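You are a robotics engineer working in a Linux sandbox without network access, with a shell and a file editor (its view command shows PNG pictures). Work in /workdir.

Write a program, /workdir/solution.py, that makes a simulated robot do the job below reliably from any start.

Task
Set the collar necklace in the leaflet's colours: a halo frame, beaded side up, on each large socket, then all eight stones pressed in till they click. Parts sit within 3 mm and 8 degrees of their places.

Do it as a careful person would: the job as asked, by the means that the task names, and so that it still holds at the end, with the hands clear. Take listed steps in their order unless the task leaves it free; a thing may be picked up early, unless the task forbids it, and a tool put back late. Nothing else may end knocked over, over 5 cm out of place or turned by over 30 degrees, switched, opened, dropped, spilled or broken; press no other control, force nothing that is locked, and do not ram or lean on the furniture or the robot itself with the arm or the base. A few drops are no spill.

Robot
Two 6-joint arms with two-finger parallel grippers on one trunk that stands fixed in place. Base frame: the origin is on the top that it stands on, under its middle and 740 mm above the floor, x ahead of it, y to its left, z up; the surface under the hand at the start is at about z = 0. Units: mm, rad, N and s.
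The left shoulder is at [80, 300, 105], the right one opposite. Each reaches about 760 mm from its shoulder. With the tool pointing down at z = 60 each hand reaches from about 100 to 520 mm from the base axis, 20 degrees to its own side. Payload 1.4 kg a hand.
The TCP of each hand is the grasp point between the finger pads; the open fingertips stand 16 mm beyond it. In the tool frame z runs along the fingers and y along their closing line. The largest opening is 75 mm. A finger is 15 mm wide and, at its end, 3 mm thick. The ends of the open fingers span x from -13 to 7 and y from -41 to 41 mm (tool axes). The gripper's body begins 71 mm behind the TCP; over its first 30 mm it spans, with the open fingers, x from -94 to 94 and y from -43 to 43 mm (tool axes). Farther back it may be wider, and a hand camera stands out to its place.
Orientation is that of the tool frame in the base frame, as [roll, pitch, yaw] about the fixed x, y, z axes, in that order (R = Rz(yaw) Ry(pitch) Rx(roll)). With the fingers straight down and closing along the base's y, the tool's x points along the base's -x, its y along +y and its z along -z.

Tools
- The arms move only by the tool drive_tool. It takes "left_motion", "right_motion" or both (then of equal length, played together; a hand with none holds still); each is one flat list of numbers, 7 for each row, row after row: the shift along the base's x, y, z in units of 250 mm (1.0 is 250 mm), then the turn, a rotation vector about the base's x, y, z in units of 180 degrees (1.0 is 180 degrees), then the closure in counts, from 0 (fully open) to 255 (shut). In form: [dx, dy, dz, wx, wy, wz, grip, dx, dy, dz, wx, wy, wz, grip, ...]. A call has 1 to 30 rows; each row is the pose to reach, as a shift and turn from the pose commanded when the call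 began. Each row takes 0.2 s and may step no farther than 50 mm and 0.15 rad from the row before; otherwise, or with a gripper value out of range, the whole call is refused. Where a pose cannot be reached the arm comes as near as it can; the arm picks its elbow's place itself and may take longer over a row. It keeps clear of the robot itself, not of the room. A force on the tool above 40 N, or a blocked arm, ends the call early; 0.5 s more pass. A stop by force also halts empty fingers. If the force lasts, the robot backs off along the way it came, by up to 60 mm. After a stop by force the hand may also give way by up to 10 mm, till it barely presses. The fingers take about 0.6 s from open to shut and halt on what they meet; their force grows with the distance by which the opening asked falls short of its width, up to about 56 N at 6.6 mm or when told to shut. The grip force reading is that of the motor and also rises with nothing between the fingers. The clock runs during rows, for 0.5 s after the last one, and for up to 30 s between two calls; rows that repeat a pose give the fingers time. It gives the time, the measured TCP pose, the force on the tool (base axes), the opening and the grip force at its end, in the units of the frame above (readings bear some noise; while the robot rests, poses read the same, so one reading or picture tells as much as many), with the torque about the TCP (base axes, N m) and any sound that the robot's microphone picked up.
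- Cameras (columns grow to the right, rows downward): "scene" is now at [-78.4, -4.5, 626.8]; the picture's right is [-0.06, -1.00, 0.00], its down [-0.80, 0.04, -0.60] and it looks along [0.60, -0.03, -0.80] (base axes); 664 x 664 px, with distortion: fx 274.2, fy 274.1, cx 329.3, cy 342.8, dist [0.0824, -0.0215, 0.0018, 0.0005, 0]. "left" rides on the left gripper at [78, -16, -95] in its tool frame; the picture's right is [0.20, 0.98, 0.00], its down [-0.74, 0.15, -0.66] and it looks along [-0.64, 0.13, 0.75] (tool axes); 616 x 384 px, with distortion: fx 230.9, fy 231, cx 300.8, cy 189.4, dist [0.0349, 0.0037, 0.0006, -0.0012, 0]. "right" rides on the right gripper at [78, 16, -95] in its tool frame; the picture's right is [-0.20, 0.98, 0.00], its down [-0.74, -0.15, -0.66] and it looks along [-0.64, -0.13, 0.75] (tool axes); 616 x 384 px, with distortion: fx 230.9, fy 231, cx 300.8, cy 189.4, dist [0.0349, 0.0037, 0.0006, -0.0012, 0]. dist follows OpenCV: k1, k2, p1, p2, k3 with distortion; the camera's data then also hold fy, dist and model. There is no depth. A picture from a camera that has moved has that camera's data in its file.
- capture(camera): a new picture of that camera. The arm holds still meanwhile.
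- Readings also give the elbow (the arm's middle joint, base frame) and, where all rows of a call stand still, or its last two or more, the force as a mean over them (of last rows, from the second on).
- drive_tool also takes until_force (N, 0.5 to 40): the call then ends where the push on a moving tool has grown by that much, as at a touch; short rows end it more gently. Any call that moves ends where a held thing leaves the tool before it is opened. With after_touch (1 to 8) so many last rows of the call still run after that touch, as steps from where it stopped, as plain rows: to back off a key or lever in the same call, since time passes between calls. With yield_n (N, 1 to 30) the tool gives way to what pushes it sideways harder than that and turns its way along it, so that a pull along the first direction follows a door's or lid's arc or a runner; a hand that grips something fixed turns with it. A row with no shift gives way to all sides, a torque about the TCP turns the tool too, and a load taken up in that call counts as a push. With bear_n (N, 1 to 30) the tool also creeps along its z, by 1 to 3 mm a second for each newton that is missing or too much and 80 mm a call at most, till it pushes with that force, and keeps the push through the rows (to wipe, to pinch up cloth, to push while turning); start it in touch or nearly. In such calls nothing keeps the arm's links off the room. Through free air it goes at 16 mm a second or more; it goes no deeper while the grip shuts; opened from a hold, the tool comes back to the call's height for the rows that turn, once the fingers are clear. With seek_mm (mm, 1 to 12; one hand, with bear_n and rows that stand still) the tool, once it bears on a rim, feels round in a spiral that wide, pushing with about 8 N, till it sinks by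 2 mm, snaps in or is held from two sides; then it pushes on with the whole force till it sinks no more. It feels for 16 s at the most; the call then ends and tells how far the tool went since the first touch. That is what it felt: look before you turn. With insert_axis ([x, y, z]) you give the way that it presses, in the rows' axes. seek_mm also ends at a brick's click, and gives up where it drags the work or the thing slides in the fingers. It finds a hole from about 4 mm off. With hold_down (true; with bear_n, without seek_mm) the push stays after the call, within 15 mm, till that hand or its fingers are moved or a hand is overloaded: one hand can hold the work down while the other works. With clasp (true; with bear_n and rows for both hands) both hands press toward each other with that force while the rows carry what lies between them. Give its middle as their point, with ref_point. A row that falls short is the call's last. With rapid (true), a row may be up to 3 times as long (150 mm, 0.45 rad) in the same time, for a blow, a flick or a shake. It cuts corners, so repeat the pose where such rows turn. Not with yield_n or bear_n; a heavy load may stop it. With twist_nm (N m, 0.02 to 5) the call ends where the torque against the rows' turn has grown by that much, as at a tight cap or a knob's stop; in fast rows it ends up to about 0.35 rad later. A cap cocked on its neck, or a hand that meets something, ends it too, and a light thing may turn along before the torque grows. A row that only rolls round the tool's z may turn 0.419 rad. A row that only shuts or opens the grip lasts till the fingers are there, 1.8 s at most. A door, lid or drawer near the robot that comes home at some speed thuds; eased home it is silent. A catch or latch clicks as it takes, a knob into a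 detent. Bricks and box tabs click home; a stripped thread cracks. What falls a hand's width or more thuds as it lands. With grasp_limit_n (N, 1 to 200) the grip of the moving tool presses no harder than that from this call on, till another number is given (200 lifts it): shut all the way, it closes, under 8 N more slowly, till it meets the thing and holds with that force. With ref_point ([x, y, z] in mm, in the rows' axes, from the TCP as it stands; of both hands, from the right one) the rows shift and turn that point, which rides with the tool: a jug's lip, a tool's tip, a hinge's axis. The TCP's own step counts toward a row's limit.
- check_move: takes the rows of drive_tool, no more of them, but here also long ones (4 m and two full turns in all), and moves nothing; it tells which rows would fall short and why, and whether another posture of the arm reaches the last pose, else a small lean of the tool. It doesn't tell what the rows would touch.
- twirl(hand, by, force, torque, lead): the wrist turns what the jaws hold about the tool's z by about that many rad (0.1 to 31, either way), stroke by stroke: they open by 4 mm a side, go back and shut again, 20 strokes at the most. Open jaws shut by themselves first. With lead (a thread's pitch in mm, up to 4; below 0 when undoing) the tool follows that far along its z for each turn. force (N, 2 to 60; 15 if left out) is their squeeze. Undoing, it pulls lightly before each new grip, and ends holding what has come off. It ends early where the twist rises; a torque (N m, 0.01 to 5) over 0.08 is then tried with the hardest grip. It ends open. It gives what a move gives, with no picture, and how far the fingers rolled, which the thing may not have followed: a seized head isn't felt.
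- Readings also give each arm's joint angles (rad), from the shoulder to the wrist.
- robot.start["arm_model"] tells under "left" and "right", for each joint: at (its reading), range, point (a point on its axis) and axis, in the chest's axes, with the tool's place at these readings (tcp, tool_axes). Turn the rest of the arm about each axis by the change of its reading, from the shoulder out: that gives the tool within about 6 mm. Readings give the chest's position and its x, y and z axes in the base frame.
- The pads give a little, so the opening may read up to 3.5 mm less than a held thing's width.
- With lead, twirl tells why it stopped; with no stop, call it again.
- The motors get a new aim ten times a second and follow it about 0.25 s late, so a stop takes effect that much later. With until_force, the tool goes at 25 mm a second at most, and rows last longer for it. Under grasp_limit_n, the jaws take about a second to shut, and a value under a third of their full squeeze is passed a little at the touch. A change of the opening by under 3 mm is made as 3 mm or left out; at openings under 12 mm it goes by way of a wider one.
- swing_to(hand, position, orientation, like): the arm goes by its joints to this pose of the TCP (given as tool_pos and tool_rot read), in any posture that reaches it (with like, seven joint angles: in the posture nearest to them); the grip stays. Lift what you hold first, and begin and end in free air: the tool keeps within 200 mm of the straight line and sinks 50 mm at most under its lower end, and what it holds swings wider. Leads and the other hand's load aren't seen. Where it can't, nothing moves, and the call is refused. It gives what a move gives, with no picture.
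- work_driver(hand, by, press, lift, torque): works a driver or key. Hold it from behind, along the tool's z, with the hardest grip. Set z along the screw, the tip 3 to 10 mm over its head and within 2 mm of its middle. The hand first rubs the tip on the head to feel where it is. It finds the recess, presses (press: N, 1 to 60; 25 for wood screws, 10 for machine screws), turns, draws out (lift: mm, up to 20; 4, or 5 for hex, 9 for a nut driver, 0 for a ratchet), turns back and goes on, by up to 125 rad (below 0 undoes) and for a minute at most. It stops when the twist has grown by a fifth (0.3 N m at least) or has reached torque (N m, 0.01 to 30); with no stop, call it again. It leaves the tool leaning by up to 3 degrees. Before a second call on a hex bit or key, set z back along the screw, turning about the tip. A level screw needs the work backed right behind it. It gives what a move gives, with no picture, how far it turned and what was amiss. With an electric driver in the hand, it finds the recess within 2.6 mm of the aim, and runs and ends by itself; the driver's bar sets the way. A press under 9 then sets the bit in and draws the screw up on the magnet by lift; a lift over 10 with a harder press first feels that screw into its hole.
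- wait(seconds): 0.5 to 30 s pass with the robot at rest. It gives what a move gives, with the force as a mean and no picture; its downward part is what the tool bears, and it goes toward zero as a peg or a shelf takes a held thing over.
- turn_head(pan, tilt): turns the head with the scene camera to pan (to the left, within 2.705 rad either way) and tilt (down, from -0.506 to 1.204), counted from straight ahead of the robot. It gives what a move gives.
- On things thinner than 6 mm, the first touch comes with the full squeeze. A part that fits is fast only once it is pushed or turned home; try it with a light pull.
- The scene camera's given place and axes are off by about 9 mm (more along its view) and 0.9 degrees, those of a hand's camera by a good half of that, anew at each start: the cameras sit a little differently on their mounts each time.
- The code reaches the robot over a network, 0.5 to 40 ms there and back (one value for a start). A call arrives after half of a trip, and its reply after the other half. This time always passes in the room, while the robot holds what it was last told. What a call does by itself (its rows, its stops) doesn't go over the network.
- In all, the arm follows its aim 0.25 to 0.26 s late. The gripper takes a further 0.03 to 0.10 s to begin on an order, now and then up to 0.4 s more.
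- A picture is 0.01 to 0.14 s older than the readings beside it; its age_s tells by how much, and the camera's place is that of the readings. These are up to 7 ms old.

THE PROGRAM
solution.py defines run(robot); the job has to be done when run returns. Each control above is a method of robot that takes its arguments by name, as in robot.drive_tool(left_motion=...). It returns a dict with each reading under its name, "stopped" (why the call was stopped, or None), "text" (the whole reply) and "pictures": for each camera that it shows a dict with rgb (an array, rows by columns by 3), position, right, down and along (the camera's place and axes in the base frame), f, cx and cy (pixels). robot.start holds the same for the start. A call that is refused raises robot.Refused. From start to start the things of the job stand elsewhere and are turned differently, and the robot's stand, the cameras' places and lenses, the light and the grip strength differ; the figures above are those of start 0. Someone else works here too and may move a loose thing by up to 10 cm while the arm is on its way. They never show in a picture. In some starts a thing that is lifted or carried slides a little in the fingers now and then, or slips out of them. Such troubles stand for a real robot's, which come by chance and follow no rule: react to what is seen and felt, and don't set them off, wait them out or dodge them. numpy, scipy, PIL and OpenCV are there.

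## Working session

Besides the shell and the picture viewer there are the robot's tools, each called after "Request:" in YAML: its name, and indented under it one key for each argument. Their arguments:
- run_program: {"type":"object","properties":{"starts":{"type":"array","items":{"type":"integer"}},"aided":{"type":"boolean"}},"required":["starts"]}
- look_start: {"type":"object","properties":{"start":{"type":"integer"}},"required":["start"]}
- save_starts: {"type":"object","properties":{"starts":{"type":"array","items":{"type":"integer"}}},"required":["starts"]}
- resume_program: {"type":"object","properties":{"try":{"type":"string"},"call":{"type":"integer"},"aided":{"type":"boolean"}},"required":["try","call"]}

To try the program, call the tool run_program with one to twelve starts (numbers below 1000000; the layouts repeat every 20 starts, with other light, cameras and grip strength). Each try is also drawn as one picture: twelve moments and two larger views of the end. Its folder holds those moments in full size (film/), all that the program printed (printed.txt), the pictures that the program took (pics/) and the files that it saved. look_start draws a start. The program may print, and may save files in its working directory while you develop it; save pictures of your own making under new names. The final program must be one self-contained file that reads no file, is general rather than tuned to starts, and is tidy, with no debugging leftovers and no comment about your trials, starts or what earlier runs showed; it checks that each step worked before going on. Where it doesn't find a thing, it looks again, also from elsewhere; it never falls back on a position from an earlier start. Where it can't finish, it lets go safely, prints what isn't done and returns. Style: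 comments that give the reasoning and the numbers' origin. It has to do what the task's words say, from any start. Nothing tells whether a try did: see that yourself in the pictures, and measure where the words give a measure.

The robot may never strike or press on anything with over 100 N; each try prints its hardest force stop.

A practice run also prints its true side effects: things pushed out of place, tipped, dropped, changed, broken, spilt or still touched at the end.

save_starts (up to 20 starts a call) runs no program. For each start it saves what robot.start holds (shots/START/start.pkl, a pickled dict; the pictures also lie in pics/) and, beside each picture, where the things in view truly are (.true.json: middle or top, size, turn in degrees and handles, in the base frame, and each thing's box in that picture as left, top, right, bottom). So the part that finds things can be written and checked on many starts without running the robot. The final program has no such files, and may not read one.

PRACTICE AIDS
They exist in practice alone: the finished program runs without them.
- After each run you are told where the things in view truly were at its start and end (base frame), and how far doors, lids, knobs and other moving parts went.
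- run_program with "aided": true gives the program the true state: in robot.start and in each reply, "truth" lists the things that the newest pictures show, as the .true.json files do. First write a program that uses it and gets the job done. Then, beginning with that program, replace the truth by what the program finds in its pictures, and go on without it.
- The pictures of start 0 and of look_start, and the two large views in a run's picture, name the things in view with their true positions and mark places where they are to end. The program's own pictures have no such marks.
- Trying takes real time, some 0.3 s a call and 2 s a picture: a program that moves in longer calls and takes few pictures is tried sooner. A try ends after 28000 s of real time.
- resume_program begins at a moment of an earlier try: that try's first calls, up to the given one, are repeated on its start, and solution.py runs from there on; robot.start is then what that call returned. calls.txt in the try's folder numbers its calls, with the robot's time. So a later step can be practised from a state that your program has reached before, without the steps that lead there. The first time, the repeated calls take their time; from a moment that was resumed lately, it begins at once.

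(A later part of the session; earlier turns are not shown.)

```bash
cd /workdir && cat src/90_job.py dev/tail.py dev/build.py dev/brief.py dev/calls.py dev/tr.py dev/pic.py
```

```text
# ------------------------------------------------------------------- the job

TRIES = 12            # grips on parts of one colour without filling a socket; an overturned stone takes four
SETBACKS = 40


class Job(Hands):
    """Deciding what to do next."""

    def __init__(self, robot):
        super().__init__(robot)
        self.colours = None       # of the frames and of the stones, from the leaflet
        self.tries = Counter()    # by colour, since a socket was last filled with it
        self.presses = Counter()  # by socket, since a stone was last taken out of it
        self.unfound = 0          # how many parts the last search left missing
        self.checked = set()      # the sockets that have had their last look
        self.stuck = 0            # tries at setting down what the hand holds

    def wanted(self):
        """The sockets to fill, with their colours; for stones only once no frame is left to be laid."""
        frames = [(k, colour) for k, colour in enumerate(self.colours[0]) if k not in self.frames]
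        stones = [(k, colour) for k, colour in enumerate(self.colours[1])
                  if k not in self.stones and (k >= 5 or k in self.frames)]
        frames, stones = ([(k, colour) for k, colour in places if self.tries[colour] < TRIES]
                          for places in (frames, stones))
        return frames or stones

    def socket_under(self, part):
        """The empty socket of its colour in which a loose part stands already, if there is one."""
        done, colours = (self.frames, self.colours[0]) if part.shape is FRAME else (self.stones, self.colours[1])
        for k, colour in enumerate(colours):
            if k not in done and colour == part.colour and (part.shape is not LARGE or k in self.frames):
                off = part.centre - self.seated(k, part.shape, colour).centre
                height, tilt = (1.2, 6) if part.shape is FRAME else (3.0, 15)
                if norm(off[:2]) < 2.3 and abs(off[2]) < height and tilt_of(part.axis) < tilt * DEG:
                    return k
        return None

    def in_the_way(self, part):
        """Whether a part lies where another one, or the fingers round it, must go."""
        if self.socket_under(part) is not None:
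            return False
        return any(norm((part.centre - self.socket(k))[:2]) < part.shape.radius + (12 if k in self.frames or k >= 5 else 22)
                   for k in range(8) if k not in self.stones)

    def next_task(self):
        """The part to take next and its socket, which is None if it is only to be moved or turned over."""
        for part in self.loose:
            if self.tries[part.colour] < TRIES and (part.colour is None or self.in_the_way(part)):
                return part, None
        # Parts of one colour go to their sockets without crossing over; what has failed often waits.
        wanted = self.wanted()
        costs = np.reshape([[norm(p.centre - self.socket(k)) ** 2 + 1e7 * (p.colour != colour) for p in self.loose]
                            for k, colour in wanted], (len(wanted), len(self.loose)))
        tasks = [(self.loose[column], wanted[row][0]) for row, column in zip(*linear_sum_assignment(costs))
                 if costs[row, column] < 1e7]
        return min(tasks, key=lambda task: self.tries[task[0].colour] // 4, default=(None, None))

    def handle(self, part, k):
        """Take a part one step on: to its socket if one grip does it, else upright to a handy spot."""
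        self.last_seen = part.centre
        if not on_post(part):
            found = self.inspect(part)
            self.loose.remove(part)
            if found is None:
                raise Trouble(f"the {part} isn't where it was")
            self.loose.append(found)
            if found.colour != part.colour:
                return
            part = found
        note('== handle',part,part.centre,tilt_of(part.axis)/DEG,'->',k)  #dbg
        under = self.socket_under(part)
        if under is not None:
            if part.shape is FRAME or self.clicked.get(under):
                self.loose.remove(part)
                (self.frames if part.shape is FRAME else self.stones)[under] = part.colour
                return
            self.presses[under] = (self.presses[under] + 1) % 3
            if self.presses[under]:
                return self.press_home(part, under)
            k = None
        if k is not None and tilt_of(part.axis) < 8 * DEG:
            seats = {}

            def seating(arm, yaw, lean):
                if abs(lean) > (11 if part.shape is FRAME else 21) * DEG:
                    return np.inf
                if (arm, lean) not in seats:
                    axis = down(0, lean)[2]
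                    held = replace(part, axis=axis, centre=TIP + [1.7, 0, -1.4] + axis * part.shape.rim / 2)
                    seats[arm, lean] = self.plan_seat(arm, held, k)[0]
                return seats[arm, lean]

            cost, grip = self.plan_grip(part, seating)
            if cost < 9:
                self.pick(part, grip)
                return (self.seat_frame if part.shape is FRAME else self.seat_stone)(grip.arm, k)

        def righting(arm, yaw, lean):
            needed = wrapped(lean - pitch_of(part.axis, yaw))
            return min(tilt_cost(last - needed) + abs(last) / (25 * DEG)
                       for last in (0, np.clip(needed, LEANS[1], LEANS[-2]), np.clip(needed, LEANS[0], LEANS[-1])))

        cost, grip = self.plan_grip(part, righting)
        # Wedged between a wall and the arm's own foot, a part has to be pushed into the open first.
        push = cost > 15 + tilt_cost(tilt_of(part.axis)) / 2 and self.plan_rake(part)
        if push:
            return self.rake(part, *push)
        if grip is None:
            raise Trouble(f"no hand can get at the {part}")
        self.pick(part, grip)
        self.set_down(grip.arm, 2 if k is None else k)

    def unload(self):
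        """Set down what a setback has left in the hand; failing that, let go of it just over the ground."""
        arm = self.out[0]
        self.last_seen = apply(arm.tool, self.held.centre)
        self.stuck += 1
        if not arm.empty and self.stuck < 3:
            self.set_down(arm, 2)
        else:
            if not arm.empty and self.stuck < 4:
                hull = self.held.moved(arm.tool).hull
                arm.move(nudge(arm.tool, np.r_[0, 0, min(self.ground().depth(hull) + 2, 0), 0, 0, 0]), pace=5)
            self.let_go(arm)
        self.stuck = 0

    def look_over(self):
        """Check the finished sockets. A stone that doesn't show there counts as missing again."""
        sockets = sorted(set(self.stones) - self.checked)
        self.checked.update(sockets)
        self.tag = 'check'  #dbg
        views, ground = self.survey([self.socket(k) for k in sockets]), Ground(self.collar, [])
        for k in sockets:
            stone = self.seated(k, LARGE if k < 5 else MINI, self.stones[k])
            found = recognise_stone(views, stone.middle, ground)
            note('check',k,found and (str(found),found.centre-stone.centre,round(tilt_of(found.axis)/DEG),round(float(found.score),2)))  #dbg
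            if not (found and found.colour == stone.colour and found.score > 0.1 and norm(found.centre - stone.centre) < 3):
                print(f"The {stone} doesn't show in socket {k + 1}.")
                self.last_seen = stone.centre
                del self.stones[k]

    def step(self):
        """Do the next thing; False once nothing is left that could be done."""
        if self.held:
            self.unload()
        if sum(self.missing.values()) > self.unfound:
            self.take_stock(self.last_seen)
        self.unfound = sum(self.missing.values())
        self.colours = self.colours or self.pattern()
        part, k = self.next_task()
        if part:
            done = len(self.frames) + len(self.stones)
            self.tries[part.colour] += 1
            self.handle(part, k)
            if len(self.frames) + len(self.stones) > done:
                self.tries[part.colour] = 0
        elif self.wanted():
            # What is wanted isn't at hand: search again from other sides, and doubt what no socket wants.
            for colour in {colour for _, colour in self.wanted()}:
                self.tries[colour] += 4
            surplus = Counter(p.colour for p in self.parts) - Counter(sum(self.colours, []))
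            self.loose, self.unfound = [p for p in self.loose if p.colour not in surplus], 0
            raise Trouble("a part is missing")
        elif set(self.stones) - self.checked:
            self.look_over()
        else:
            return False
        return True

    def retire(self):
        """Leave the hands empty and clear of the work."""
        if self.held:
            self.unload()
        for arm in list(self.out):
            self.park(arm)

    def persist(self, action, patience):
        """Repeat action while it gives True or fails, up to so many setbacks."""
        while patience:
            try:
                if not action():
                    return
            except (Trouble, self.robot.Refused, np.linalg.LinAlgError) as trouble:
                print(f"Setback: {trouble}.")
                note('!! ',trouble)  #dbg
                self.setbacks, patience = self.setbacks + 1, patience - 1
                for arm in self.out:
                    arm.relax()

    def report(self):
        undone = [f"the frame on socket {k + 1}" for k in range(5) if k not in self.frames]
        undone += [f"the stone in socket {k + 1}" for k in range(8) if k not in self.stones]
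        print(f"Not done: {', '.join(undone)}." if undone else "All five frames are laid and all eight stones have clicked.")


def run(robot):
    job = Job(robot)
    job.persist(job.step, SETBACKS)
    job.persist(job.retire, 5)
    job.report()

import pickle as _pk, time as _tm, traceback as _tb
np.set_printoptions(precision=2,suppress=True,linewidth=200)
_NOTES=[];_LOG=[];_EV=[]
def note(*a):
    s=' '.join(f'{x:.2f}' if isinstance(x,(float,np.floating)) else str(x) for x in a);_NOTES.append(f'[{len(_LOG)}] '+s)
    if globals().get('_ECHO'): print(_NOTES[-1])
def event(kind,**k):
    import copy
    _EV.append((len(_LOG),kind,copy.deepcopy(k)))
class _Spy:
    def __init__(s,r): s._r=r;s.start=r.start;s.Refused=r.Refused;s.truth=r.start.get('truth')
    def __getattr__(s,n):
        def f(**k):
            r=getattr(s._r,n)(**k);c=dict(r)
            if r.get('pictures'): c['pictures']={h:{**P,'rgb':cv2.imencode('.png',np.asarray(P['rgb']))[1]} for h,P in r['pictures'].items()}
            if r.get('truth'): s.truth=r['truth']
            _LOG.append((n,k,c));return r
        return f
_run=globals().get('run')
def run(robot):
    t=_tm.time()
    try: _run(_Spy(robot))
    except Exception: note(_tb.format_exc());print(_tb.format_exc()[-900:])
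    finally:
        _pk.dump((robot.start,_LOG),open('log.pkl','wb'));open('notes.txt','w').write('\n'.join(_NOTES)+'\n');_pk.dump(_EV,open('ev.pkl','wb'))
        print('calls',len(_LOG),'real s',round(_tm.time()-t),'cpu',round(_tm.process_time()))
import sys,glob,re
src=''.join(open(f).read() for f in sorted(glob.glob('/workdir/src/*.py')))
mode=sys.argv[1] if len(sys.argv)>1 else 'dev'
if mode=='final':
    src=''.join(l for l in src.splitlines(True) if not l.rstrip().endswith('#dbg'))
    open('/workdir/solution.py','w').write(src.rstrip()+'\n')
else:
    tail=open('/workdir/dev/tail.py').read()
    open('/workdir/dev/sol.py','w').write(src+tail)
    if mode!='lib': open('/workdir/solution.py','w').write(src+(open(mode).read() if mode!='dev' else '')+tail)
# brief.py RUN : one line per handled part
import sys,glob,re
for run in sorted(glob.glob(f'/workdir/runs/{sys.argv[1]}*')):
    print('##',run.split('/')[-1]);line=''
    for n in open(run+'/notes.txt'):
        n=re.sub(r'\s+',' ',n.strip()).replace('[ ','[').replace(' ]',']');m=re.match(r'\[(\d+)\] (.*)',n)
        if not m: continue
        i,t=m.groups()
        if t.startswith('== '): print(line);line=f'{i} '+t[10:].replace(' stone','').replace(' large','L').replace(' mini','M');g=0
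        elif t.startswith('grip'): line+=' g'+t[t.rfind(' ',0,t.find('(')-1):].replace("'",'').replace(' ','')
        elif t.startswith('gauge'):
            g+=1
            if g==1: line+=' h'+t[6:t.find(']')+1]
            else:
                d=[float(x) for x in re.findall(r'\[(.*?)\]',t)[1].split()]
                if max(map(abs,d))>.5: line+=f' SL{i}{d[:2]}'
        elif t.startswith('stud down') or t.startswith('frame down') or t.startswith('top down'): line+=f' {t[0]}{i}'+t[t.find('['):]
        elif t.startswith('press'):
            if 'snap' in t: line+=' SNAP'+t.split()[1]
        elif t.startswith('down'): line+=' SET'+t[4:]
        elif t.startswith('!!'): line+=f' !!{i}'+t[2:]
        elif t.startswith('Trace'): line+=' TRACEBACK'
    print(line)
# calls.py RUN a b : readings of calls a..b
import sys,glob,pickle,numpy as np
np.set_printoptions(precision=1,suppress=True,linewidth=200)
run=glob.glob(f'/workdir/runs/{sys.argv[1]}*')[0];st,L=pickle.load(open(run+'/log.pkl','rb'))
for i in range(int(sys.argv[2]),int(sys.argv[3])+1):
    n,k,r=L[i-1]
    if n!='drive_tool': print(i,n,k);continue
    s='left' if 'left_motion' in k else 'right';m=np.array(k[s+'_motion']).reshape(-1,7)
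    print(i,s,len(m),m[-1,:3]*250,m[-1,3:6]*180,int(m[-1,6]),'pos',np.array(r[s+'_tool_pos']),'F',np.array(r[s+'_contact_force']),'q',np.degrees(r[s+'_joint angles'])[[0,1,3,4,5,6]],'w',r[s+'_grip_width'],r.get('heard') or '',(r['stopped'] or '')[:40])
# tr.py RUN name a b : truth changes of a thing, compact
import sys,pickle,glob
run=glob.glob(f'/workdir/runs/{sys.argv[1]}*')[0];st,L=pickle.load(open(run+'/log.pkl','rb'));last=None;out=[]
for i,(n,k,r) in enumerate(L):
    if not int(sys.argv[3])<=i+1<=int(sys.argv[4]): continue
    c=[(tuple(int(x) for x in t['centre']),t['tilt']) for t in r.get('truth') or [] if sys.argv[2] in t['name']]
    new=[x for x in c if x not in (last or [])]
    if new: out.append(f'{i+1}:'+' '.join(f'{x[0]}{x[1]}°'.replace(' ','') for x in new))
    last=(last or [])[-6:]+new
print(' | '.join(out))
# pic.py run mode idx...   mode: full | tip ; index = number of calls done (nearest capture at or before)
import sys,pickle,cv2,numpy as np,glob
run=glob.glob(f'/workdir/runs/{sys.argv[1]}*')[0];st,L=pickle.load(open(run+'/log.pkl','rb'));mode=sys.argv[2];o=[]
for a in sys.argv[3:]:
    i=int(a)
    while i>0 and L[i-1][0]!='capture': i-=1
    h,P=list(L[i-1][2]['pictures'].items())[0];im=cv2.imdecode(P['rgb'],1)[...,::-1]
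    if h!='scene': im=im[::-1,::-1]
    else: im=cv2.resize(im[200:584,24:640],(616,384))
    if mode=='tip': im=cv2.resize(im[140:290,240:390],(300,300),interpolation=cv2.INTER_CUBIC)
    im=np.ascontiguousarray(im);cv2.putText(im,f'{i} {h}',(3,14),0,.5,(0,255,255),1);o.append(im)
n=min(len(o),5 if mode=='tip' else 3 if len(o)>4 else 2)
while len(o)%n: o.append(o[0]*0)
cv2.imwrite('/tmp/a.png',np.vstack([np.hstack(o[i:i+n]) for i in range(0,len(o),n)]))
```

```bash
cd /workdir && cat src/45_parts.py
```

```text
# ------------------------------------------------------- measuring the parts

@dataclass(frozen=True)
class Shape:
    """A round part. Its origin is the middle of its rim's top face."""
    name: str
    radius: float
    rim: float            # height of the rim that the fingers take
    inner: float          # radius of a stone's dome or a frame's hole
    dome: float           # height over the origin
    foot: float           # depth under the origin: a stone's stud, a frame's underside
    stud: float           # the stud's radius
    rests: tuple          # tilts (degrees) of its axis at which it lies still on level ground

    def hull(self):
        rings = [(self.radius, 0), (self.radius, -self.rim), (0.65 * self.radius, -self.rim),
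                 (self.stud, -self.foot), (0.6 * self.inner, 0.8 * self.dome), (0.2 * self.inner, self.dome)]
        return np.concatenate([r * heading(np.arange(12) * np.pi / 6) + z * UP for r, z in rings])


# A stone rests on its stud, on stud and rim, on its rim or on its dome.
FRAME = Shape("frame", 15.0, 2.4, 6.3, 0.0, 2.4, 0.0, (0,))
LARGE = Shape("large stone", 10.1, 4.7, 8.8, 4.2, 8.9, 2.1, (0, 24, 90, 171))
MINI = Shape("mini stone", 6.55, 4.7, 5.7, 2.9, 8.75, 1.4, (0, 35, 90, 171))

# The kit's colours as log(R / G) and log(B / G), which shade leaves alone.
PALETTE = {"teal": (-1.5, -0.05), "pink": (1.15, 0.7), "purple": (0.6, 1.3), "red": (1.5, 0.15),
           "white": (0.0, 0.0), "gold": (0.27, -1.0), "black": (0.0, 0.05)}
STONES = {"teal": LARGE, "pink": LARGE, "purple": LARGE, "red": MINI}


def chroma(rgb):
    level = np.log(np.maximum(rgb, 0) + 8)
    return level[..., [0, 2]] - level[..., 1:2]


def depth_of(rgb, colour):
    """How far rgb lies from grey towards that colour; under 0 once it is 34 degrees off that hue."""
    c, hue = chroma(rgb), unit(PALETTE[colour])
    return c @ hue - 1.5 * np.abs(c @ [-hue[1], hue[0]])


def likeness(rgb, colour, full=None):
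    """1 where rgb has that colour to 2/3 of its full depth, falling to 0 at a fifth of it."""
    return np.clip(depth_of(rgb, colour) / (full or norm(PALETTE[colour])) * 2.2 - 0.45, 0, 1)


@dataclass(eq=False)
class Part:
    shape: Shape
    colour: str           # None while a stone lies on its face
    centre: np.ndarray
    axis: np.ndarray
    score: float = 0.0

    def moved(self, T):
        return replace(self, centre=apply(T, self.centre), axis=T[:3, :3] @ self.axis)

    @property
    def middle(self):
        """The middle of the rim, where the fingers take it."""
        return self.centre - self.shape.rim / 2 * self.axis

    @property
    def foot(self):
        return self.centre - self.shape.foot * self.axis

    @property
    def across(self):
        return np.linalg.svd(self.axis[None])[2][1:]

    @property
    def hull(self):
        return self.centre + self.shape.hull() @ np.r_[self.across, [self.axis]]

    @property
    def top(self):
        return self.hull[:, 2].max()

    def rested(self, tilt, floor):
        """The part as it would rest on floor with that tilt."""
        axis = np.sin(tilt) * unit(self.axis * [1, 1, 0] + 1e-9) + np.cos(tilt) * UP
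        part = replace(self, centre=self.middle + self.shape.rim / 2 * axis, axis=axis)
        part.centre[2] += floor - part.hull[:, 2].min()
        return part

    def __str__(self):
        return f"{self.colour or 'overturned'} {self.shape.name}"


class Patch:
    """What a view shows round a point, squarely and in mm, ready to score outlines on."""
    HALF, PITCH = 24.0, 0.3

    def __init__(self, view, middle):
        self.eye, self.range = view.eye, norm(middle - view.eye)
        self.ahead = unit(middle - view.eye)
        side = unit(np.cross(self.ahead, view.T[:3, 1]))
        self.plane = np.array([side, np.cross(self.ahead, side)])
        span = np.arange(-self.HALF, self.HALF, self.PITCH)
        uv = view.project(middle + np.stack(np.meshgrid(span, span), -1) @ self.plane)
        self.rgb = np.maximum(view.sample(uv, how=cv2.INTER_CUBIC), 0)
        self.clear = view.sample(uv, view.clear, cv2.INTER_NEAREST).astype(np.float32)
        self.pixel = self.range / view.focal[0]          # mm
        self.maps = {}

    def soften(self, image, width):
        return cv2.GaussianBlur(image.astype(np.float32), (0, 0), max(width, 0.05) / self.PITCH)

    def tint(self, colour):
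        """The share of that colour in each pixel.

        Shade and sheen take up to half of a dome's colour, so it is judged by the deepest that the
        patch's middle shows. Blur mixes evenly, so the edge lies at half of the level next to it.
        """
        middle = self.rgb[55:-55, 55:-55]
        like = likeness(self.rgb, colour, max(np.percentile(depth_of(middle, colour), 75), 0.4 * norm(PALETTE[colour])))
        own = (self.rgb * like[..., None] ** 3).sum((0, 1)) / ((like ** 3).sum() + 1e-3)
        channel = own - own.mean()
        share = self.rgb @ channel - np.abs(self.rgb @ np.cross(channel, unit([1, 1, 1])))
        share = np.maximum(share / (channel @ channel + 100), 0)
        near = cv2.getStructuringElement(cv2.MORPH_ELLIPSE, (11, 11))
        share /= np.maximum(self.soften(cv2.dilate(share, near), 0.6), 0.35)
        return np.minimum(share, 1) * self.soften(cv2.dilate(like, np.ones((9, 9))), 0.3)

    def slopes(self, colour, blur):
        """The picture's gradient tensor, the gradient of its likeness to colour, and where it is clear."""
        if (colour, blur) not in self.maps:
            gx, gy = np.gradient(self.soften(np.log(self.rgb + 12), 0.4 * self.pixel),
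                                 self.PITCH / self.pixel, axis=(1, 0))
            tensor = np.stack([gx * gx, gx * gy, gy * gy], -1).mean(2)
            # Faint and glaring edges should count alike: 4 % a pixel gives half of the full score.
            peak = self.soften(cv2.dilate(tensor[..., 0] + tensor[..., 2], np.ones((7, 7))), 0.6)
            tensor = self.soften(tensor / (peak + 0.04 ** 2)[..., None], blur)
            width = np.hypot(blur, 0.6 * self.pixel)
            like = self.soften(self.tint(colour), np.hypot(blur, 0.3 * self.pixel)) if colour else 0 * self.clear
            fall = np.gradient(-2.5 * width * like, self.PITCH, axis=(1, 0))
            self.maps[colour, blur] = tensor, np.dstack([*fall, self.clear]).astype(np.float32)
        return self.maps[colour, blur]

    def shifts(self, doubt):
        """The two likeliest shifts that show in this picture, for a place with that doubt along each axis."""
        spread = self.plane * np.square(doubt)
        return np.linalg.solve(np.linalg.cholesky(spread @ self.plane.T), spread)

    def spot(self, points):
        """The patch's cells that show points."""
        sight = points - self.eye
        where = sight @ self.plane.T * self.range / (sight @ self.ahead)[..., None]
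        return ((where + self.HALF) / self.PITCH).astype(np.float32).reshape(1, -1, 2)

    def colours(self, points):
        cells = self.spot(points)
        return cv2.remap(self.rgb, cells, None, cv2.INTER_LINEAR)[0][
            cv2.remap(self.clear, cells, None, cv2.INTER_NEAREST)[0] > 0]

    def blotch(self, point):
        """How much darker than its surroundings the darkest place within 2 mm of point is."""
        level = np.log(self.rgb.mean(2) + 12)
        dark = self.soften(level, 1.2) - self.soften(level, 0.35 * self.pixel)
        dark = cv2.dilate(dark * self.clear, cv2.getStructuringElement(cv2.MORPH_ELLIPSE, (13, 13)))
        return cv2.remap(dark, self.spot(point), None, cv2.INTER_LINEAR)[0, 0]

    def outline(self, shape, coloured, centres, axes, count=20):
        """For many poses at once: the part's rings as points, normals and visible lengths.

        The rings are the dome's (or hole's) edge, the rim's upper and lower edge, and the stud.
        Each shows as an ellipse, drawn with y along the part's axis.
        """
        sight = centres - self.eye
        scale = self.range / (sight @ self.ahead)
        cos = -(axes * unit(sight)).sum(1)[:, None]
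        sin, flat = np.sqrt(np.maximum(1 - cos ** 2, 0)), np.abs(cos)
        ey = unit((axes + cos * unit(sight)) @ self.plane.T + 1e-6)
        ex = ey[:, ::-1] * [1, -1]
        angle = (np.arange(count) + 0.5) * 2 * np.pi / count
        c, s = np.cos(angle), np.sin(angle)
        above, upper = cos > 0, s > 0
        bulge = np.hypot(shape.inner * cos, shape.dome * sin)
        rings = [(shape.inner, np.where(upper, bulge, shape.inner * flat), 0),
                 (shape.radius, shape.radius * flat, 0),
                 (shape.radius, shape.radius * flat, -shape.rim * sin),
                 (shape.stud, shape.stud, (1.5 - shape.foot) * sin)]
        x, y, nx, ny = (np.stack(np.broadcast_arrays(*column, cos), 1)[:, :-1] for column in
                        zip(*[(a * c, b * s + shift, b * c, a * s + 1e-6) for a, b, shift in rings]))
        length = np.hypot(nx, ny)

        def within(k, a, b, shift):
            return (x[:, k] / a) ** 2 + ((y[:, k] - shift) / np.maximum(b, 1e-3)) ** 2 < 1

        # A white dome's edge runs into its bezel's, so it counts only where it stands out.
        # The rim mirrors the ground, so its far edge is faint, and it counts only clear of the near one.
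        far = 0.7 * np.minimum(np.abs(ny[:, 1]) / length[:, 1] * shape.rim * sin / (2.5 * self.pixel), 1)
        seen = [above & (coloured or shape is FRAME) | upper & ~within(0, *rings[1]),
                np.where(above, ~(upper & within(1, shape.inner, bulge, 0)), upper * far),
                np.where(above, ~upper * far, 1),
                ~above | ~upper & ~within(3, *rings[2])]
        ex, ey = ex[:, None, None], ey[:, None, None]
        points = (sight @ self.plane.T)[:, None, None] + x[..., None] * ex + y[..., None] * ey
        normals = (nx[..., None] * ex + ny[..., None] * ey) / length[..., None]
        weights = length * np.stack(np.broadcast_arrays(*seen), 1) / (count * shape.radius)
        return points * scale[:, None, None, None], normals, weights

    def score(self, shape, colour, centres, axes, blur=0.0):
        """How well the edges bear out each pose: about 0.7 for each clear ring, under 0 for none."""
        points, normals, weights = self.outline(shape, bool(colour), centres, axes)
        grid = ((points + self.HALF) / self.PITCH).astype(np.float32).reshape(len(centres), -1, 2)
        (xx, xy, yy), (gx, gy, clear) = (
            np.moveaxis(cv2.remap(image, grid, None, cv2.INTER_LINEAR).reshape(*weights.shape, 3), -1, 0)
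            for image in self.slopes(colour, blur))
        nx, ny = np.moveaxis(normals, -1, 0)
        edge = xx * nx * nx + 2 * xy * nx * ny + yy * ny * ny - 0.15
        edge[:, 3] = 2 * ((xx + yy)[:, 3] - 0.2)      # a stud glints in all directions
        if colour:
            edge[:, 0] = 2 * ((gx * nx + gy * ny)[:, 0] - 0.25)
        return (edge * weights * clear).sum((1, 2))


def fit_part(part, patches, shifts, turns=(), ground=None, rounds=12):
    """Refine a part's pose on the patches by drawing ever closer samples round the best ones.

    shifts (mm) and turns (rotation vectors) are the ways in which the pose may be off, each as long
    as its doubt. Given the ground, the part has to rest on it.
    """
    rng = np.random.default_rng(0)
    colour = part.colour if part.colour in STONES else None
    weights = np.array([patch.pixel for patch in patches]) ** -1.0
    weights /= weights.sum()
    ways = np.array([(*shift, 0, 0, 0) for shift in shifts] + [(0, 0, 0, *turn) for turn in turns])
    mean, root = np.zeros(len(ways)), np.eye(len(ways))
    hull = part.hull - part.centre

    def judge(samples, blur):
        twists = samples @ ways
        turned = Rotation.from_rotvec(twists[:, 3:]).as_matrix()
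        axes = turned @ part.axis
        # Turn about the part's middle, whose place the pictures tell best.
        centres = part.centre + twists[:, :3] + (axes - part.axis) * part.shape.rim / 3
        score = sum(w * patch.score(part.shape, colour, centres, axes, blur) for w, patch in zip(weights, patches))
        if ground:
            points = centres[:, None] + hull @ turned.transpose(0, 2, 1)
            sunk = (ground.support(points) - points[..., 2]).max(1)
            afloat = (points[..., 2] - ground.height(points, 1)).min(1)
            score -= 0.06 * np.clip(np.maximum(sunk, afloat) - 0.5, 0, 3)
        return score, centres, axes

    for _ in range(rounds):
        draws = rng.normal(size=(12 * len(ways), len(ways))) @ root.T
        samples = mean + np.r_[draws, -draws]
        blur = 0.9 if norm((root.T @ ways[:, :3]).ravel()) > 2.2 else 0.0
        score = judge(samples, blur)[0] - 0.003 * (samples ** 2).sum(1)
        best = samples[np.argsort(-score)[:3 * len(ways) + 1]]
        # The spread is taken about the old mean, so that it stays wide while the mean still moves.
        root = np.linalg.cholesky(0.7 * (best - mean).T @ (best - mean) / len(best) + 0.1 * root @ root.T)
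        mean = best[:2 * len(ways)].mean(0)
    score, centres, axes = judge(mean[None], 0.0)
    return Part(part.shape, part.colour, centres[0], axes[0], score[0])


def ring_points(part, radii, z=0.0):
    circle = heading(np.arange(24) * np.pi / 12)[:, :2] @ part.across
    return np.concatenate([part.centre + z * part.axis + r * circle for r in radii])


def best_views(views, point, count=4):
    """The nearest views that show point and a good part of its surroundings."""
    around = point + np.r_[[np.zeros(3)], 7 * heading(np.arange(6.0))]
    shown = [v for v in views if v.placed and v.sees(around).sum() >= 6]
    shown.sort(key=lambda v: norm(v.eye - point))
    return [v for v in shown[:count] if norm(v.eye - point) < 1.8 * norm(shown[0].eye - point)]


def on_post(part):
    return part.shape is FRAME and norm(POSTS - part.centre[:2]).min() < 3


def recognise_frame(views, point, ground):
    """The frame near point, if there is one. Gold and black both lack the blue of all that they lie on."""
    views = best_views(views, point)
    if not views:
        return None
    patches = [Patch(v, point) for v in views]
    frame = fit_part(Part(FRAME, "black", point, UP), patches, np.diag([2, 2, 1.5]), 0.15 * LEVEL, ground)
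    # What a level frame rests on tells its height better than the pictures.
    floor = POST_SEAT if on_post(frame) else ground.support(frame.hull).max()
    if tilt_of(frame.axis) < 9 * DEG and abs(frame.foot[2] - floor) < 1.8:
        frame = fit_part(frame.rested(0, floor), patches, LEVEL, rounds=7)
    ring, outside = ([p.colours(ring_points(frame, radii)) for p in patches] for radii in ((9, 11, 13), (18, 19)))
    pairs = [(a, b) for a, b in zip(ring, outside) if min(len(a), len(b)) > 20]
    if not pairs:
        return None
    lack = np.median([np.log((np.median(b[:, 2]) + 8) / (np.median(a[:, 2]) + 8)) for a, b in pairs])
    hue = np.median([np.median(chroma(a), 0) for a, _ in pairs], 0)
    frame.colour = min(("gold", "black"), key=lambda name: norm(hue - PALETTE[name]))
    note('frame?',frame.centre,frame.score,lack,hue)  #dbg
    return frame if frame.score > 0.12 and lack > 0.15 and norm(hue - PALETTE[frame.colour]) < 0.6 else None


def recognise_stone(views, point, ground):
    """The stone that explains the pictures near point best, in any attitude; its score tells how well."""
    views = best_views(views, point)
    if not views:
        return None
    patches = [Patch(v, point) for v in views]
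    disc = point + np.concatenate([r * heading(np.arange(12) * np.pi / 6) for r in (1.5, 3, 4.5, 6)])
    pixels = np.concatenate([p.colours(disc) for p in patches])
    shares = {name: likeness(pixels, name).mean() for name in STONES}
    colour = max(shares, key=shares.get)
    kinds = [(STONES[colour], colour)] if shares[colour] > 0.12 else [(MINI, "white"), (LARGE, None)]

    def checked(stone):
        """Lower the score for what outlines don't tell.

        Dome and back look much alike. But a white dome is smooth (blotches under 5 %), whereas a
        back has no colour, and its stud makes a blotch of 10 % and more.
        """
        faults = []
        for patch in patches:
            if patch.ahead @ stone.axis < -0.5 and stone.colour == "white":
                faults.append(3 * (patch.blotch(stone.centre + 1.5 * stone.axis) - 0.05))
            elif patch.ahead @ stone.axis > 0.6:
                back = patch.colours(ring_points(stone, (3.5, 4.5), -stone.shape.rim))
                faults.append(max(8 * (0.09 - patch.blotch(stone.foot + 2.5 * stone.axis)),
                                  likeness(back, colour).sum() / max(len(back), 1)))
        stone.score -= max(np.mean(faults or [0]), 0) + 0.3 * (stone.colour is None and stone.axis[2] > 0)
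        return stone

    def best(stones, count=1):
        return sorted(stones, key=lambda stone: -stone.score)[:count]

    fits = []
    for shape, name in kinds:
        for tilt, count in ((0, 1), (45, 6), (95, 8), (180, 1))[0 if name else 2:]:
            axes = [rot(heading(a) * tilt * DEG) @ UP for a in np.arange(count) * 2 * np.pi / count]
            guesses = [Part(shape, name, point + 2 * axis, axis) for axis in axes]
            guesses = [fit_part(g, patches, 2.2 * np.eye(3), 0.3 * g.across, ground, 4) for g in guesses]
            fits += [checked(fit_part(g, patches, np.eye(3), 0.2 * g.across, ground, 9))
                     for g in best(guesses, 2 if name else 1)]
    # On level ground the way in which a stone can rest tells its height and tilt better than the pictures.
    rests = []
    for free in best(fits, 3):
        for floor in set(ground.support(free.middle + 1.5 * heading(np.arange(6.0)))):
            for tilt in free.shape.rests:
                if abs(tilt * DEG - tilt_of(free.axis)) < 25 * DEG:
                    stone = checked(fit_part(free.rested(tilt * DEG, floor), patches, LEVEL,
                                             [(0.3 if tilt < 120 else 1.5) * UP], ground, 8))
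                    hull = stone.hull
                    if tilt == 0 or (ground.height(hull, 1) < np.maximum(hull[:, 2] - 1, floor + 0.1)).all():
                        rests.append(replace(stone, score=stone.score * (1.1 if 0 < tilt < 60 else 1.25)))
    stone = best(fits + rests)[0]
    if stone.colour not in STONES:
        # A white dome and a stone's silver back are grey and light, unlike the mat, the table and the robot.
        body = np.concatenate([p.colours(ring_points(stone, (1, 2.5, 4), -1.0)) for p in patches])
        pale = ((norm(chroma(body)) < 0.3) & (body.mean(1) > 50)).sum() / max(len(body), 1)
        note('pale',pale,np.median(body,0))  #dbg
        stone.score -= max(0.7 - pale, 0)
    if stone.colour == "white" and stone.axis[2] < -0.3:
        stone.colour = None
    return stone


def hints(views, ground, low, high):
    """Places between the corners low and high that may hold a frame or a stone, likeliest first.

    The views are laid over each other at the parts' heights. A frame shows as a ring without blue,
    a stone by its colour or by edges where the board and the collar have none.
    """
    xs, ys = (np.arange(a - 20, b + 20, 1.5) for a, b in zip(low, high))
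    grid = np.stack(np.broadcast_arrays(xs[:, None], ys[None], 0.0), -1)
    layers = np.array([3.0, 8.0, 12.0, 16.5, 20.5])
    total, weights = np.zeros((len(layers), *grid.shape[:2], 2)), np.zeros((len(layers), *grid.shape[:2], 1))
    known = ground.edges()
    for view in views:
        if not view.placed:
            continue
        level = np.log(view.rgb + 12)
        slope = np.array(np.gradient(cv2.GaussianBlur(level, (0, 0), 0.7), axis=(0, 1)))
        energy = (slope ** 2).sum(0).mean(2)
        energy /= energy + 0.05 ** 2
        plain = view.clear.copy()
        uv = np.round(view.project(known)).astype(int)
        uv = uv[((uv >= 0) & (uv < plain.shape[::-1])).all(1)]
        plain[uv[:, 1], uv[:, 0]] = 0
        colour = np.max([likeness(view.rgb, name) for name in STONES], 0)
        marks = np.dstack([energy * cv2.erode(plain, np.ones((5, 5), np.uint8)) + colour,
                           level[..., 2], view.clear]).astype(np.float32)
        for k, z in enumerate(layers):
            seen = view.sample(view.project(grid + z * UP), marks)
            weight = (seen[..., 2:] > 0.99) * (150 / norm(grid + z * UP - view.eye))[..., None] ** 4
            total[k] += weight * seen[..., :2]
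            weights[k] += weight
    fused, floor = total / (weights + 1e-9), ground.support(grid)
    radius = norm(np.mgrid[-14:15, -14:15].T) * 1.5

    def mean(image, inner, outer):
        kernel = (radius >= inner) & (radius < outer)
        return cv2.filter2D(image, -1, kernel / kernel.sum())

    def peaks(responses, height, least):
        layer = np.abs(layers[:, None, None] - floor - height).argmin(0)
        response = np.take_along_axis(np.array(responses), layer[None], 0)[0] * ground.open(grid)
        cells = np.argwhere((response == cv2.dilate(response, np.ones((9, 9)))) & (response > least))
        found = [(response[i, j], np.array([xs[i], ys[j], floor[i, j] + height])) for i, j in cells]
        return sorted((pair for pair in found if (pair[1][:2] >= low).all() and (pair[1][:2] <= high).all()),
                      key=lambda pair: -pair[0])

    return (peaks([(mean(f[..., 1], 17, 21) - mean(f[..., 1], 8, 14)) * (cv2.erode(w[..., 0], np.ones((29, 29))) > 0)
                   for f, w in zip(fused, weights)], 2.5, 0.15),
            peaks([mean(f[..., 0], 0, 7.5) - 0.5 * mean(f[..., 0], 13, 18) for f in fused], 7.0, 0.06))
```

View /workdir/start0/pics/000_scene.png

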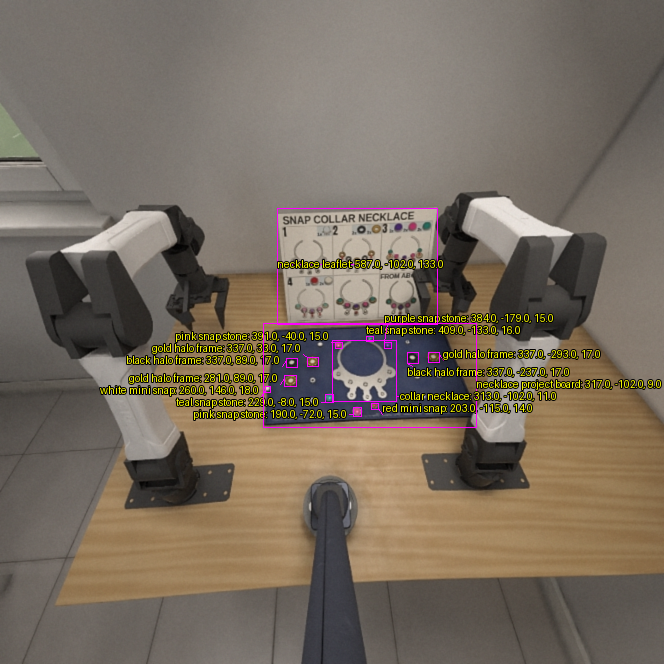

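```bash
cd /workdir && python3 dev/build.py dev && python3 dev/brief.py 019_start218; python3 dev/brief.py 019_start212; python3 dev/brief.py 019_start215; ls runs/019_start217 runs/019_start217/film
```

```text
## 019_start218

83 tealL [-60.3 33.1 18.25] 23.03 -> None g1.13(right,10,0,1.2,1.9,9) h[2.39 0.05 13.18] SET [-100. -80. 8.] 1.30 22.86 0.00
116 gold frame [-36. 191.44 17.5] 0.00 -> 0 g0.43(left,-40,0,1.2,2.0,9) h[-1.12 0.06 13.58] SL131[1.18, 0.33] f139[-0.72 0.35 -3.2]
144 black frame [20.21 191.15 17.5] 0.00 -> 1 g0.54(left,-60,0,1.2,2.0,9) h[2.48 -0.12 13.69] f187[0.24 0.24 -3.18]
192 gold frame [20.06 135.24 17.5] 0.00 -> 2 g0.79(left,-55,0,1.2,2.0,9) h[2.79 0.41 13.25] SL225[-0.85, -0.63] f242[0.55 0.39 -2.88]
247 black frame [19.76 -134.73 17.5] 0.00 -> 3 g0.67(right,55,0,1.2,2.0,9) h[-0.14 -0.17 13.66] f279[0.81 0.39 -3.41]
284 gold frame [20.06 -191.1 17.5] 0.00 -> 4 g0.52(right,60,0,1.2,2.0,9) h[-0.32 -0.08 13.82] SL310[1.01, -0.03] SL319[-1.0, 0.04] f319[0.4 -0.53 -3.46]
330 tealL [59.87 -44.35 16.49] 22.07 -> 0 g1.35(right,130,0,1.2,1.9,9) h[-2.73 0.16 12.73] SL345[0.35, -0.95] SET [-100. 80. 8.] 2.23 -21.90 0.00
362 tealL [-104.13 77.01 16.9] 0.00 -> 0 g0.35(left,-50,0,1.2,1.4,9) h[0.54 0.07 12.67] s396[-0.17 0.54 -2.49] SNAP18
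409 pinkL [-153.16 208.52 11.93] 43.58 -> 1 g4.13(left,0,-38,1.2,1.5,9) h[1.53 -0.19 12.91] SL425[1.35, -0.26] SET [-100. 80. 8.] 1.38 5.76 0.00
442 pinkL [-100.06 82.03 16.9] 0.00 -> 1 g0.19(left,-50,0,1.2,1.4,9) h[-0.56 0.3 12.74] s476[0.35 0.19 -3.88] SNAP18
489 purpleL [25.29 50.07 16.98] 24.00 -> 2 g1.68(right,-40,0,1.2,2.0,9) h[0.17 0.84 13.48] SET [-60. -100. 8.] 1.87 -24.35 0.00
539 purpleL [-57.99 -102.81 16.06] 1.34 -> 2 g0.14(right,30,0,1.2,1.4,9) h[1.02 -0.08 13.38] s572[0.04 -0.63 -3.33] SNAP18
585 pinkL [105.76 -73.12 16.9] 0.00 -> 3 g0.45(right,100,0,1.2,1.4,9) h[1.53 0.04 12.62] s628[-0.37 -0.39 -2.59] SNAP18
642 tealL [-100.98 -83.29 16.9] 0.00 -> 4 g0.03(right,35,0,1.2,1.4,9) h[1.54 0.01 12.61] s672[-0.96 -0.87 -2.22] SNAP18
687 whiteM [-49.14 282.51 8.75] 0.00 -> 5 g0.40(left,-30,0,1.2,1.4,9) h[1.5 0.4 13.32] SL718[0.05, -0.57] s732[0.8 -0.33 -2.88] SNAP18
746 redM [-205.55 -185.22 7.97] 35.00 -> 6 g3.08(right,100,31,1.2,1.5,9) !!750 the red mini stone isn't where it was
766 redM [-205.54 -185.18 7.96] 35.00 -> 6 g4.11(right,120,26,1.2,1.6,9) !!803 the right hand stays 1.8 mm off its aim
811 redM [-202. -182.12 7.5] 46.31 -> 6 g2.75(right,40,26,1.2,1.9,9) !!814 the red mini stone isn't where it was
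831 redM [-201.57 -181.57 8.24] 38.79 -> 6 g3.21(right,15,26,1.2,1.7,9) h[-0.01 0.33 12.95] SET [-60. -100. 8.] 1.36 -11.91 1.91
865 whiteM [84.08 48.75 16.01] 14.34 -> 7 g1.42(right,-75,0,1.2,1.7,9) h[1.33 0.17 12.41] SET [-100. -80. 8.] 1.09 14.21 0.00
914 whiteM [-99.06 -82.26 16.34] 32.03 -> 7 g1.42(right,45,0,1.2,2.1,9) h[-0.78 -0.21 12.16] SET [60. -170. 8.] 2.40 -31.13 1.13
947 whiteM [58.99 -172.67 16.75] 0.00 -> 7 g0.58(right,45,0,1.2,1.4,9) h[-0.77 0.05 13.13] s972[1.28 -0.17 -4.7] SNAP18
986 redM [-64.45 -99.5 16.04] 29.00 -> 6 g2.22(right,-40,0,1.2,2.1,9) h[1.67 0.08 13.08] SET [-70. -80. 8.] 2.13 29.29 0.00
1018 redM [-70.95 -82.61 16.75] 0.00 -> 6 g0.25(right,30,0,1.2,1.4,9) h[0.62 0.01 12.91] s1062[-0.3 -0.25 -2.62] SNAP18
## 019_start212

84 gold frame [-36.14 191.2 17.5] 0.00 -> 0 g0.43(left,-45,0,1.2,2.0,9) h[1.52 -0.23 13.39] SL102[-0.19, 0.74] SL105[0.12, -0.64] f112[0.26 0.32 -2.44]
117 black frame [20.07 191.08 17.5] 0.00 -> 1 g0.50(left,-60,0,1.2,2.0,9) h[0.17 0.21 13.8] f158[-0.11 0.87 -3.1]
163 gold frame [20.24 135.22 17.5] 0.00 -> 2 g0.73(left,-55,0,1.2,2.0,9) h[1.49 0.03 13.18] SL184[1.15, 0.6] f208[-0.25 0.22 -2.54]
213 black frame [20.14 -134.85 17.5] 0.00 -> 3 g0.61(right,55,0,1.2,2.0,9) h[-0.02 -0.33 13.83] SL228[0.51, 0.27] f243[-0.06 -0.29 -2.56]
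248 gold frame [20.17 -191.17 17.5] 0.00 -> 4 g0.53(right,60,0,1.2,2.0,9) h[3.02 0.1 13.59] SL267[-0.57, -0.22] f275[1.25 0.6 0.58] f281[1.1 0.3 0.51] f295[1.46 0.78 0.46] f306[-0.97 -0.3 -1.98]
318 tealL [-226.61 140.56 8.9] 0.00 -> 0 g0.52(left,-65,0,1.2,1.4,9) h[-0.71 -0. 13.53] SL352[-0.02, 0.51] s352[0.61 0.27 -3.66] SNAP18
365 pinkL [82.01 46.06 16.9] 0.00 -> 1 g0.88(left,-40,-10,1.2,1.6,9) h[0.71 0.23 12.47] SL411[0.72, 0.28] s411[-0.28 0.12 -2.73] SNAP12 !!424 the purple large stone isn't where it was
441 purpleL [83.13 -148.84 16.98] 24.00 -> 2 g1.51(right,105,10,1.2,1.7,9) h[0.07 -0.06 12.27] SET [10. -10. 8.] 1.27 -13.63 0.00
478 purpleL [10.06 -12.89 16.9] 0.00 -> 2 g0.25(right,45,0,1.2,1.4,9) h[3.05 -0.11 13.31] SL512[1.47, -0.16] SL535[-0.89, -0.12] s535[1.65 1.05 0.88] s551[1.21 0.77 -0.17] s569[1.67 2.18 -0.] s581[-0.81 -0.95 -2.21] SNAP18
594 pinkL [-112.09 -183.24 16.9] 0.00 -> 3 g1.09(right,15,0,1.2,1.4,9) h[3.33 0.21 13.29] s622[-0.85 0.11 -2.44] SNAP18
636 tealL [13.14 53.65 16.9] 0.00 -> 4 g0.50(right,15,0,1.2,1.4,9) h[0.48 0.13 13.42] SL660[0.52, -0.17] s680[0.12 -0.21 -2.89] t702[0.6 0.2 0.47] SNAP18
713 whiteM [-129.49 161.44 16.65] 29.59 -> 5 g2.37(left,25,10,1.2,1.9,9) h[0.58 0.36 12.73] SET [-100. 80. 8.] 1.89 -19.38 0.00
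748 whiteM [-101.47 79.04 16.75] 0.00 -> 5 g0.33(left,-45,0,1.2,1.4,9) h[1.87 0.35 12.54] SL788[-0.03, 0.57] s788[0.62 0.13 -2.54] SNAP12
803 redM [-159.21 -190.87 8.75] 0.00 -> 6 g2.33(right,0,0,1.2,1.4,9) h[0.62 -0.08 13.24] SL817[0.85, -0.6] SL820[-0.44, 0.59] s837[0.54 -0.11 -3.32] SNAP18
851 whiteM [39.8 -49.17 16.75] 0.00 -> 7 g0.45(right,50,0,1.2,1.4,9) h[-0.3 0.53 13.74] s874[0.92 0.74 -3.88] SNAP18
## 019_start215

74 tealL [-22.7 53.45 19.2] 0.00 -> None g0.26(right,35,0,1.2,1.4,9) h[0.95 -0.22 12.64] SET [-100. -80. 8.] 1.05 0.37 0.00 SL101[-0.56, -0.03]
115 overturnedL [-174.57 48.95 5.32] 158.18 -> None g11.48(right,0,20,1.2,2.3,9) h[-0.83 0.17 15.79] SET [-10. -160. 8.] 11.21 -138.70 90.70 SL141[-0.55, 0.44]
158 gold frame [-36.02 191.18 17.5] 0.00 -> 0 g0.42(left,-45,0,1.2,2.0,9) h[-0.3 0.06 13.88] f181[0.39 -0.32 -3.22]
186 black frame [20.08 191.11 17.5] 0.00 -> 1 g0.54(left,-60,0,1.2,2.0,9) h[0.8 0.2 13.24] f221[-0.35 0.46 -2.84]
226 gold frame [20.17 135.19 17.5] 0.00 -> 2 g0.77(left,-55,0,1.2,2.0,9) h[-2.67 0.59 13.72] f266[0.07 -0.22 -3.11]
271 black frame [20.04 -134.96 17.5] 0.00 -> 3 g0.66(right,55,0,1.2,2.0,9) h[0.69 -0.45 13.86] SL296[-0.62, 0.34] SL312[0.57, 0.08] f312[0.07 -0.52 -3.15]
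317 gold frame [19.84 -190.96 17.5] 0.00 -> 4 g0.52(right,60,0,1.2,2.0,9) h[1.46 -0.06 13.85] SL338[-0.63, -0.06] SL341[-1.34, 0.04] SL354[2.45, 0.27] f354[-2.06 0.31 -2.83]
367 tealL [-45.93 287.87 8.9] 0.00 -> 0 g0.25(left,-30,0,1.2,1.4,9) h[0.51 0.09 12.96] !!411 the left hand stays 1.9 mm off its aim SET [-100. 80. 8.] 1.66 0.31 0.00 SL416[0.2, 0.65]
430 tealL [-100.98 79.26 16.9] 0.00 -> 0 g0.26(left,-50,0,1.2,1.4,9) h[2. -0.16 13.62] s473[-0.11 0.43 -2.5] SNAP18
486 pinkL [26.16 34.37 16.31] 5.17 -> 1 g0.77(right,30,0,1.2,1.5,9) h[1.76 0.17 13.27] SL520[0.13, -0.58] s530[-0.74 -0.16 -1.34] s548[-0.5 -0.05 -1.45] !!573 the right hand stays 1.3 mm off its aim SET [-50. -100. 8.] 1.48 5.66 0.00
593 pinkL [-48.84 -100.28 16.9] 0.00 -> 1 g0.32(right,45,0,1.2,1.4,9) h[0.82 -0.27 12.77] SL612[1.01, -0.57] SL618[-0.97, 0.41] s625[-0.35 -0.25 -2.77] SNAP18
638 purpleL [19.99 -84.34 16.9] 0.00 -> 2 g0.43(right,30,0,1.2,1.4,9) h[3.26 0.18 13.48] SL666[0.39, -0.64] s670[-1.4 -0.46 -1.14] s687[-1.45 -0.48 -1.09] s693[1.95 1.46 0.93] s704[-0.83 -0.13 -2.29] SNAP18
717 pinkL [-8.79 -158.95 19.35] 86.41 -> 3 g5.21(right,80,31,1.2,2.6,9) h[-0.41 -0.51 12.18] SET [0. -170. 8.] 4.63 -55.45 7.45 SL742[0.13, -0.57]
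760 pinkL [0.82 -172.54 16.9] 0.00 -> 3 g0.78(right,0,0,1.2,1.4,9) h[0.67 -0.39 12.79] SL798[0.71, -0.01] s798[0.11 -0.22 -3.36] SNAP18
812 tealL [-98.66 -81.81 16.9] 0.00 -> 4 g0.39(right,30,0,1.2,1.4,9) h[0.97 0.43 13.54] SL833[1.21, -0.26] SL839[-1.33, 0.1] SL853[0.66, -0.31] s853[-0.46 -0.38 -2.85] SNAP18
867 whiteM [66.88 -67.71 15.3] 29.98 -> 5 g1.67(right,120,0,1.2,2.1,9) h[2.55 0.08 12.47] SL885[4.01, 0.37] SET [-70. -100. 8.] 2.51 29.86 0.00 SL888[-3.87, -0.23]
903 whiteM [-69.93 -70.13 16.75] 0.00 -> 5 g0.51(right,25,0,1.2,1.4,9) h[1.69 -0.45 12.43] SL926[-0.61, 0.66] SL938[0.25, -0.53] s938[0.08 -0.47 -2.39] SNAP18
952 redM [-216.99 -89.97 8.75] 0.00 -> 6 g1.15(right,60,0,1.2,1.4,9) h[3.04 0.05 13.38] s989[-0.1 -0.17 -1.83] SNAP18
1003 whiteM [-65.46 -102.92 16.75] 0.00 -> 7 g0.32(right,30,0,1.2,1.4,9) h[2.04 -0.11 13.3] s1034[0.08 0.18 -2.66] SNAP18
runs/019_start217:
calls.txt
ev.pkl
film
film.png
log.pkl
notes.txt
pics
printed.txt
solution.py

runs/019_start217/film:
00_0s.png
01_50s.png
02_111s.png
03_193s.png
04_306s.png
05_431s.png
06_673s.png
07_878s.png
08_1082s.png
09_1334s.png
10_1562s.png
11_1864s.png
```

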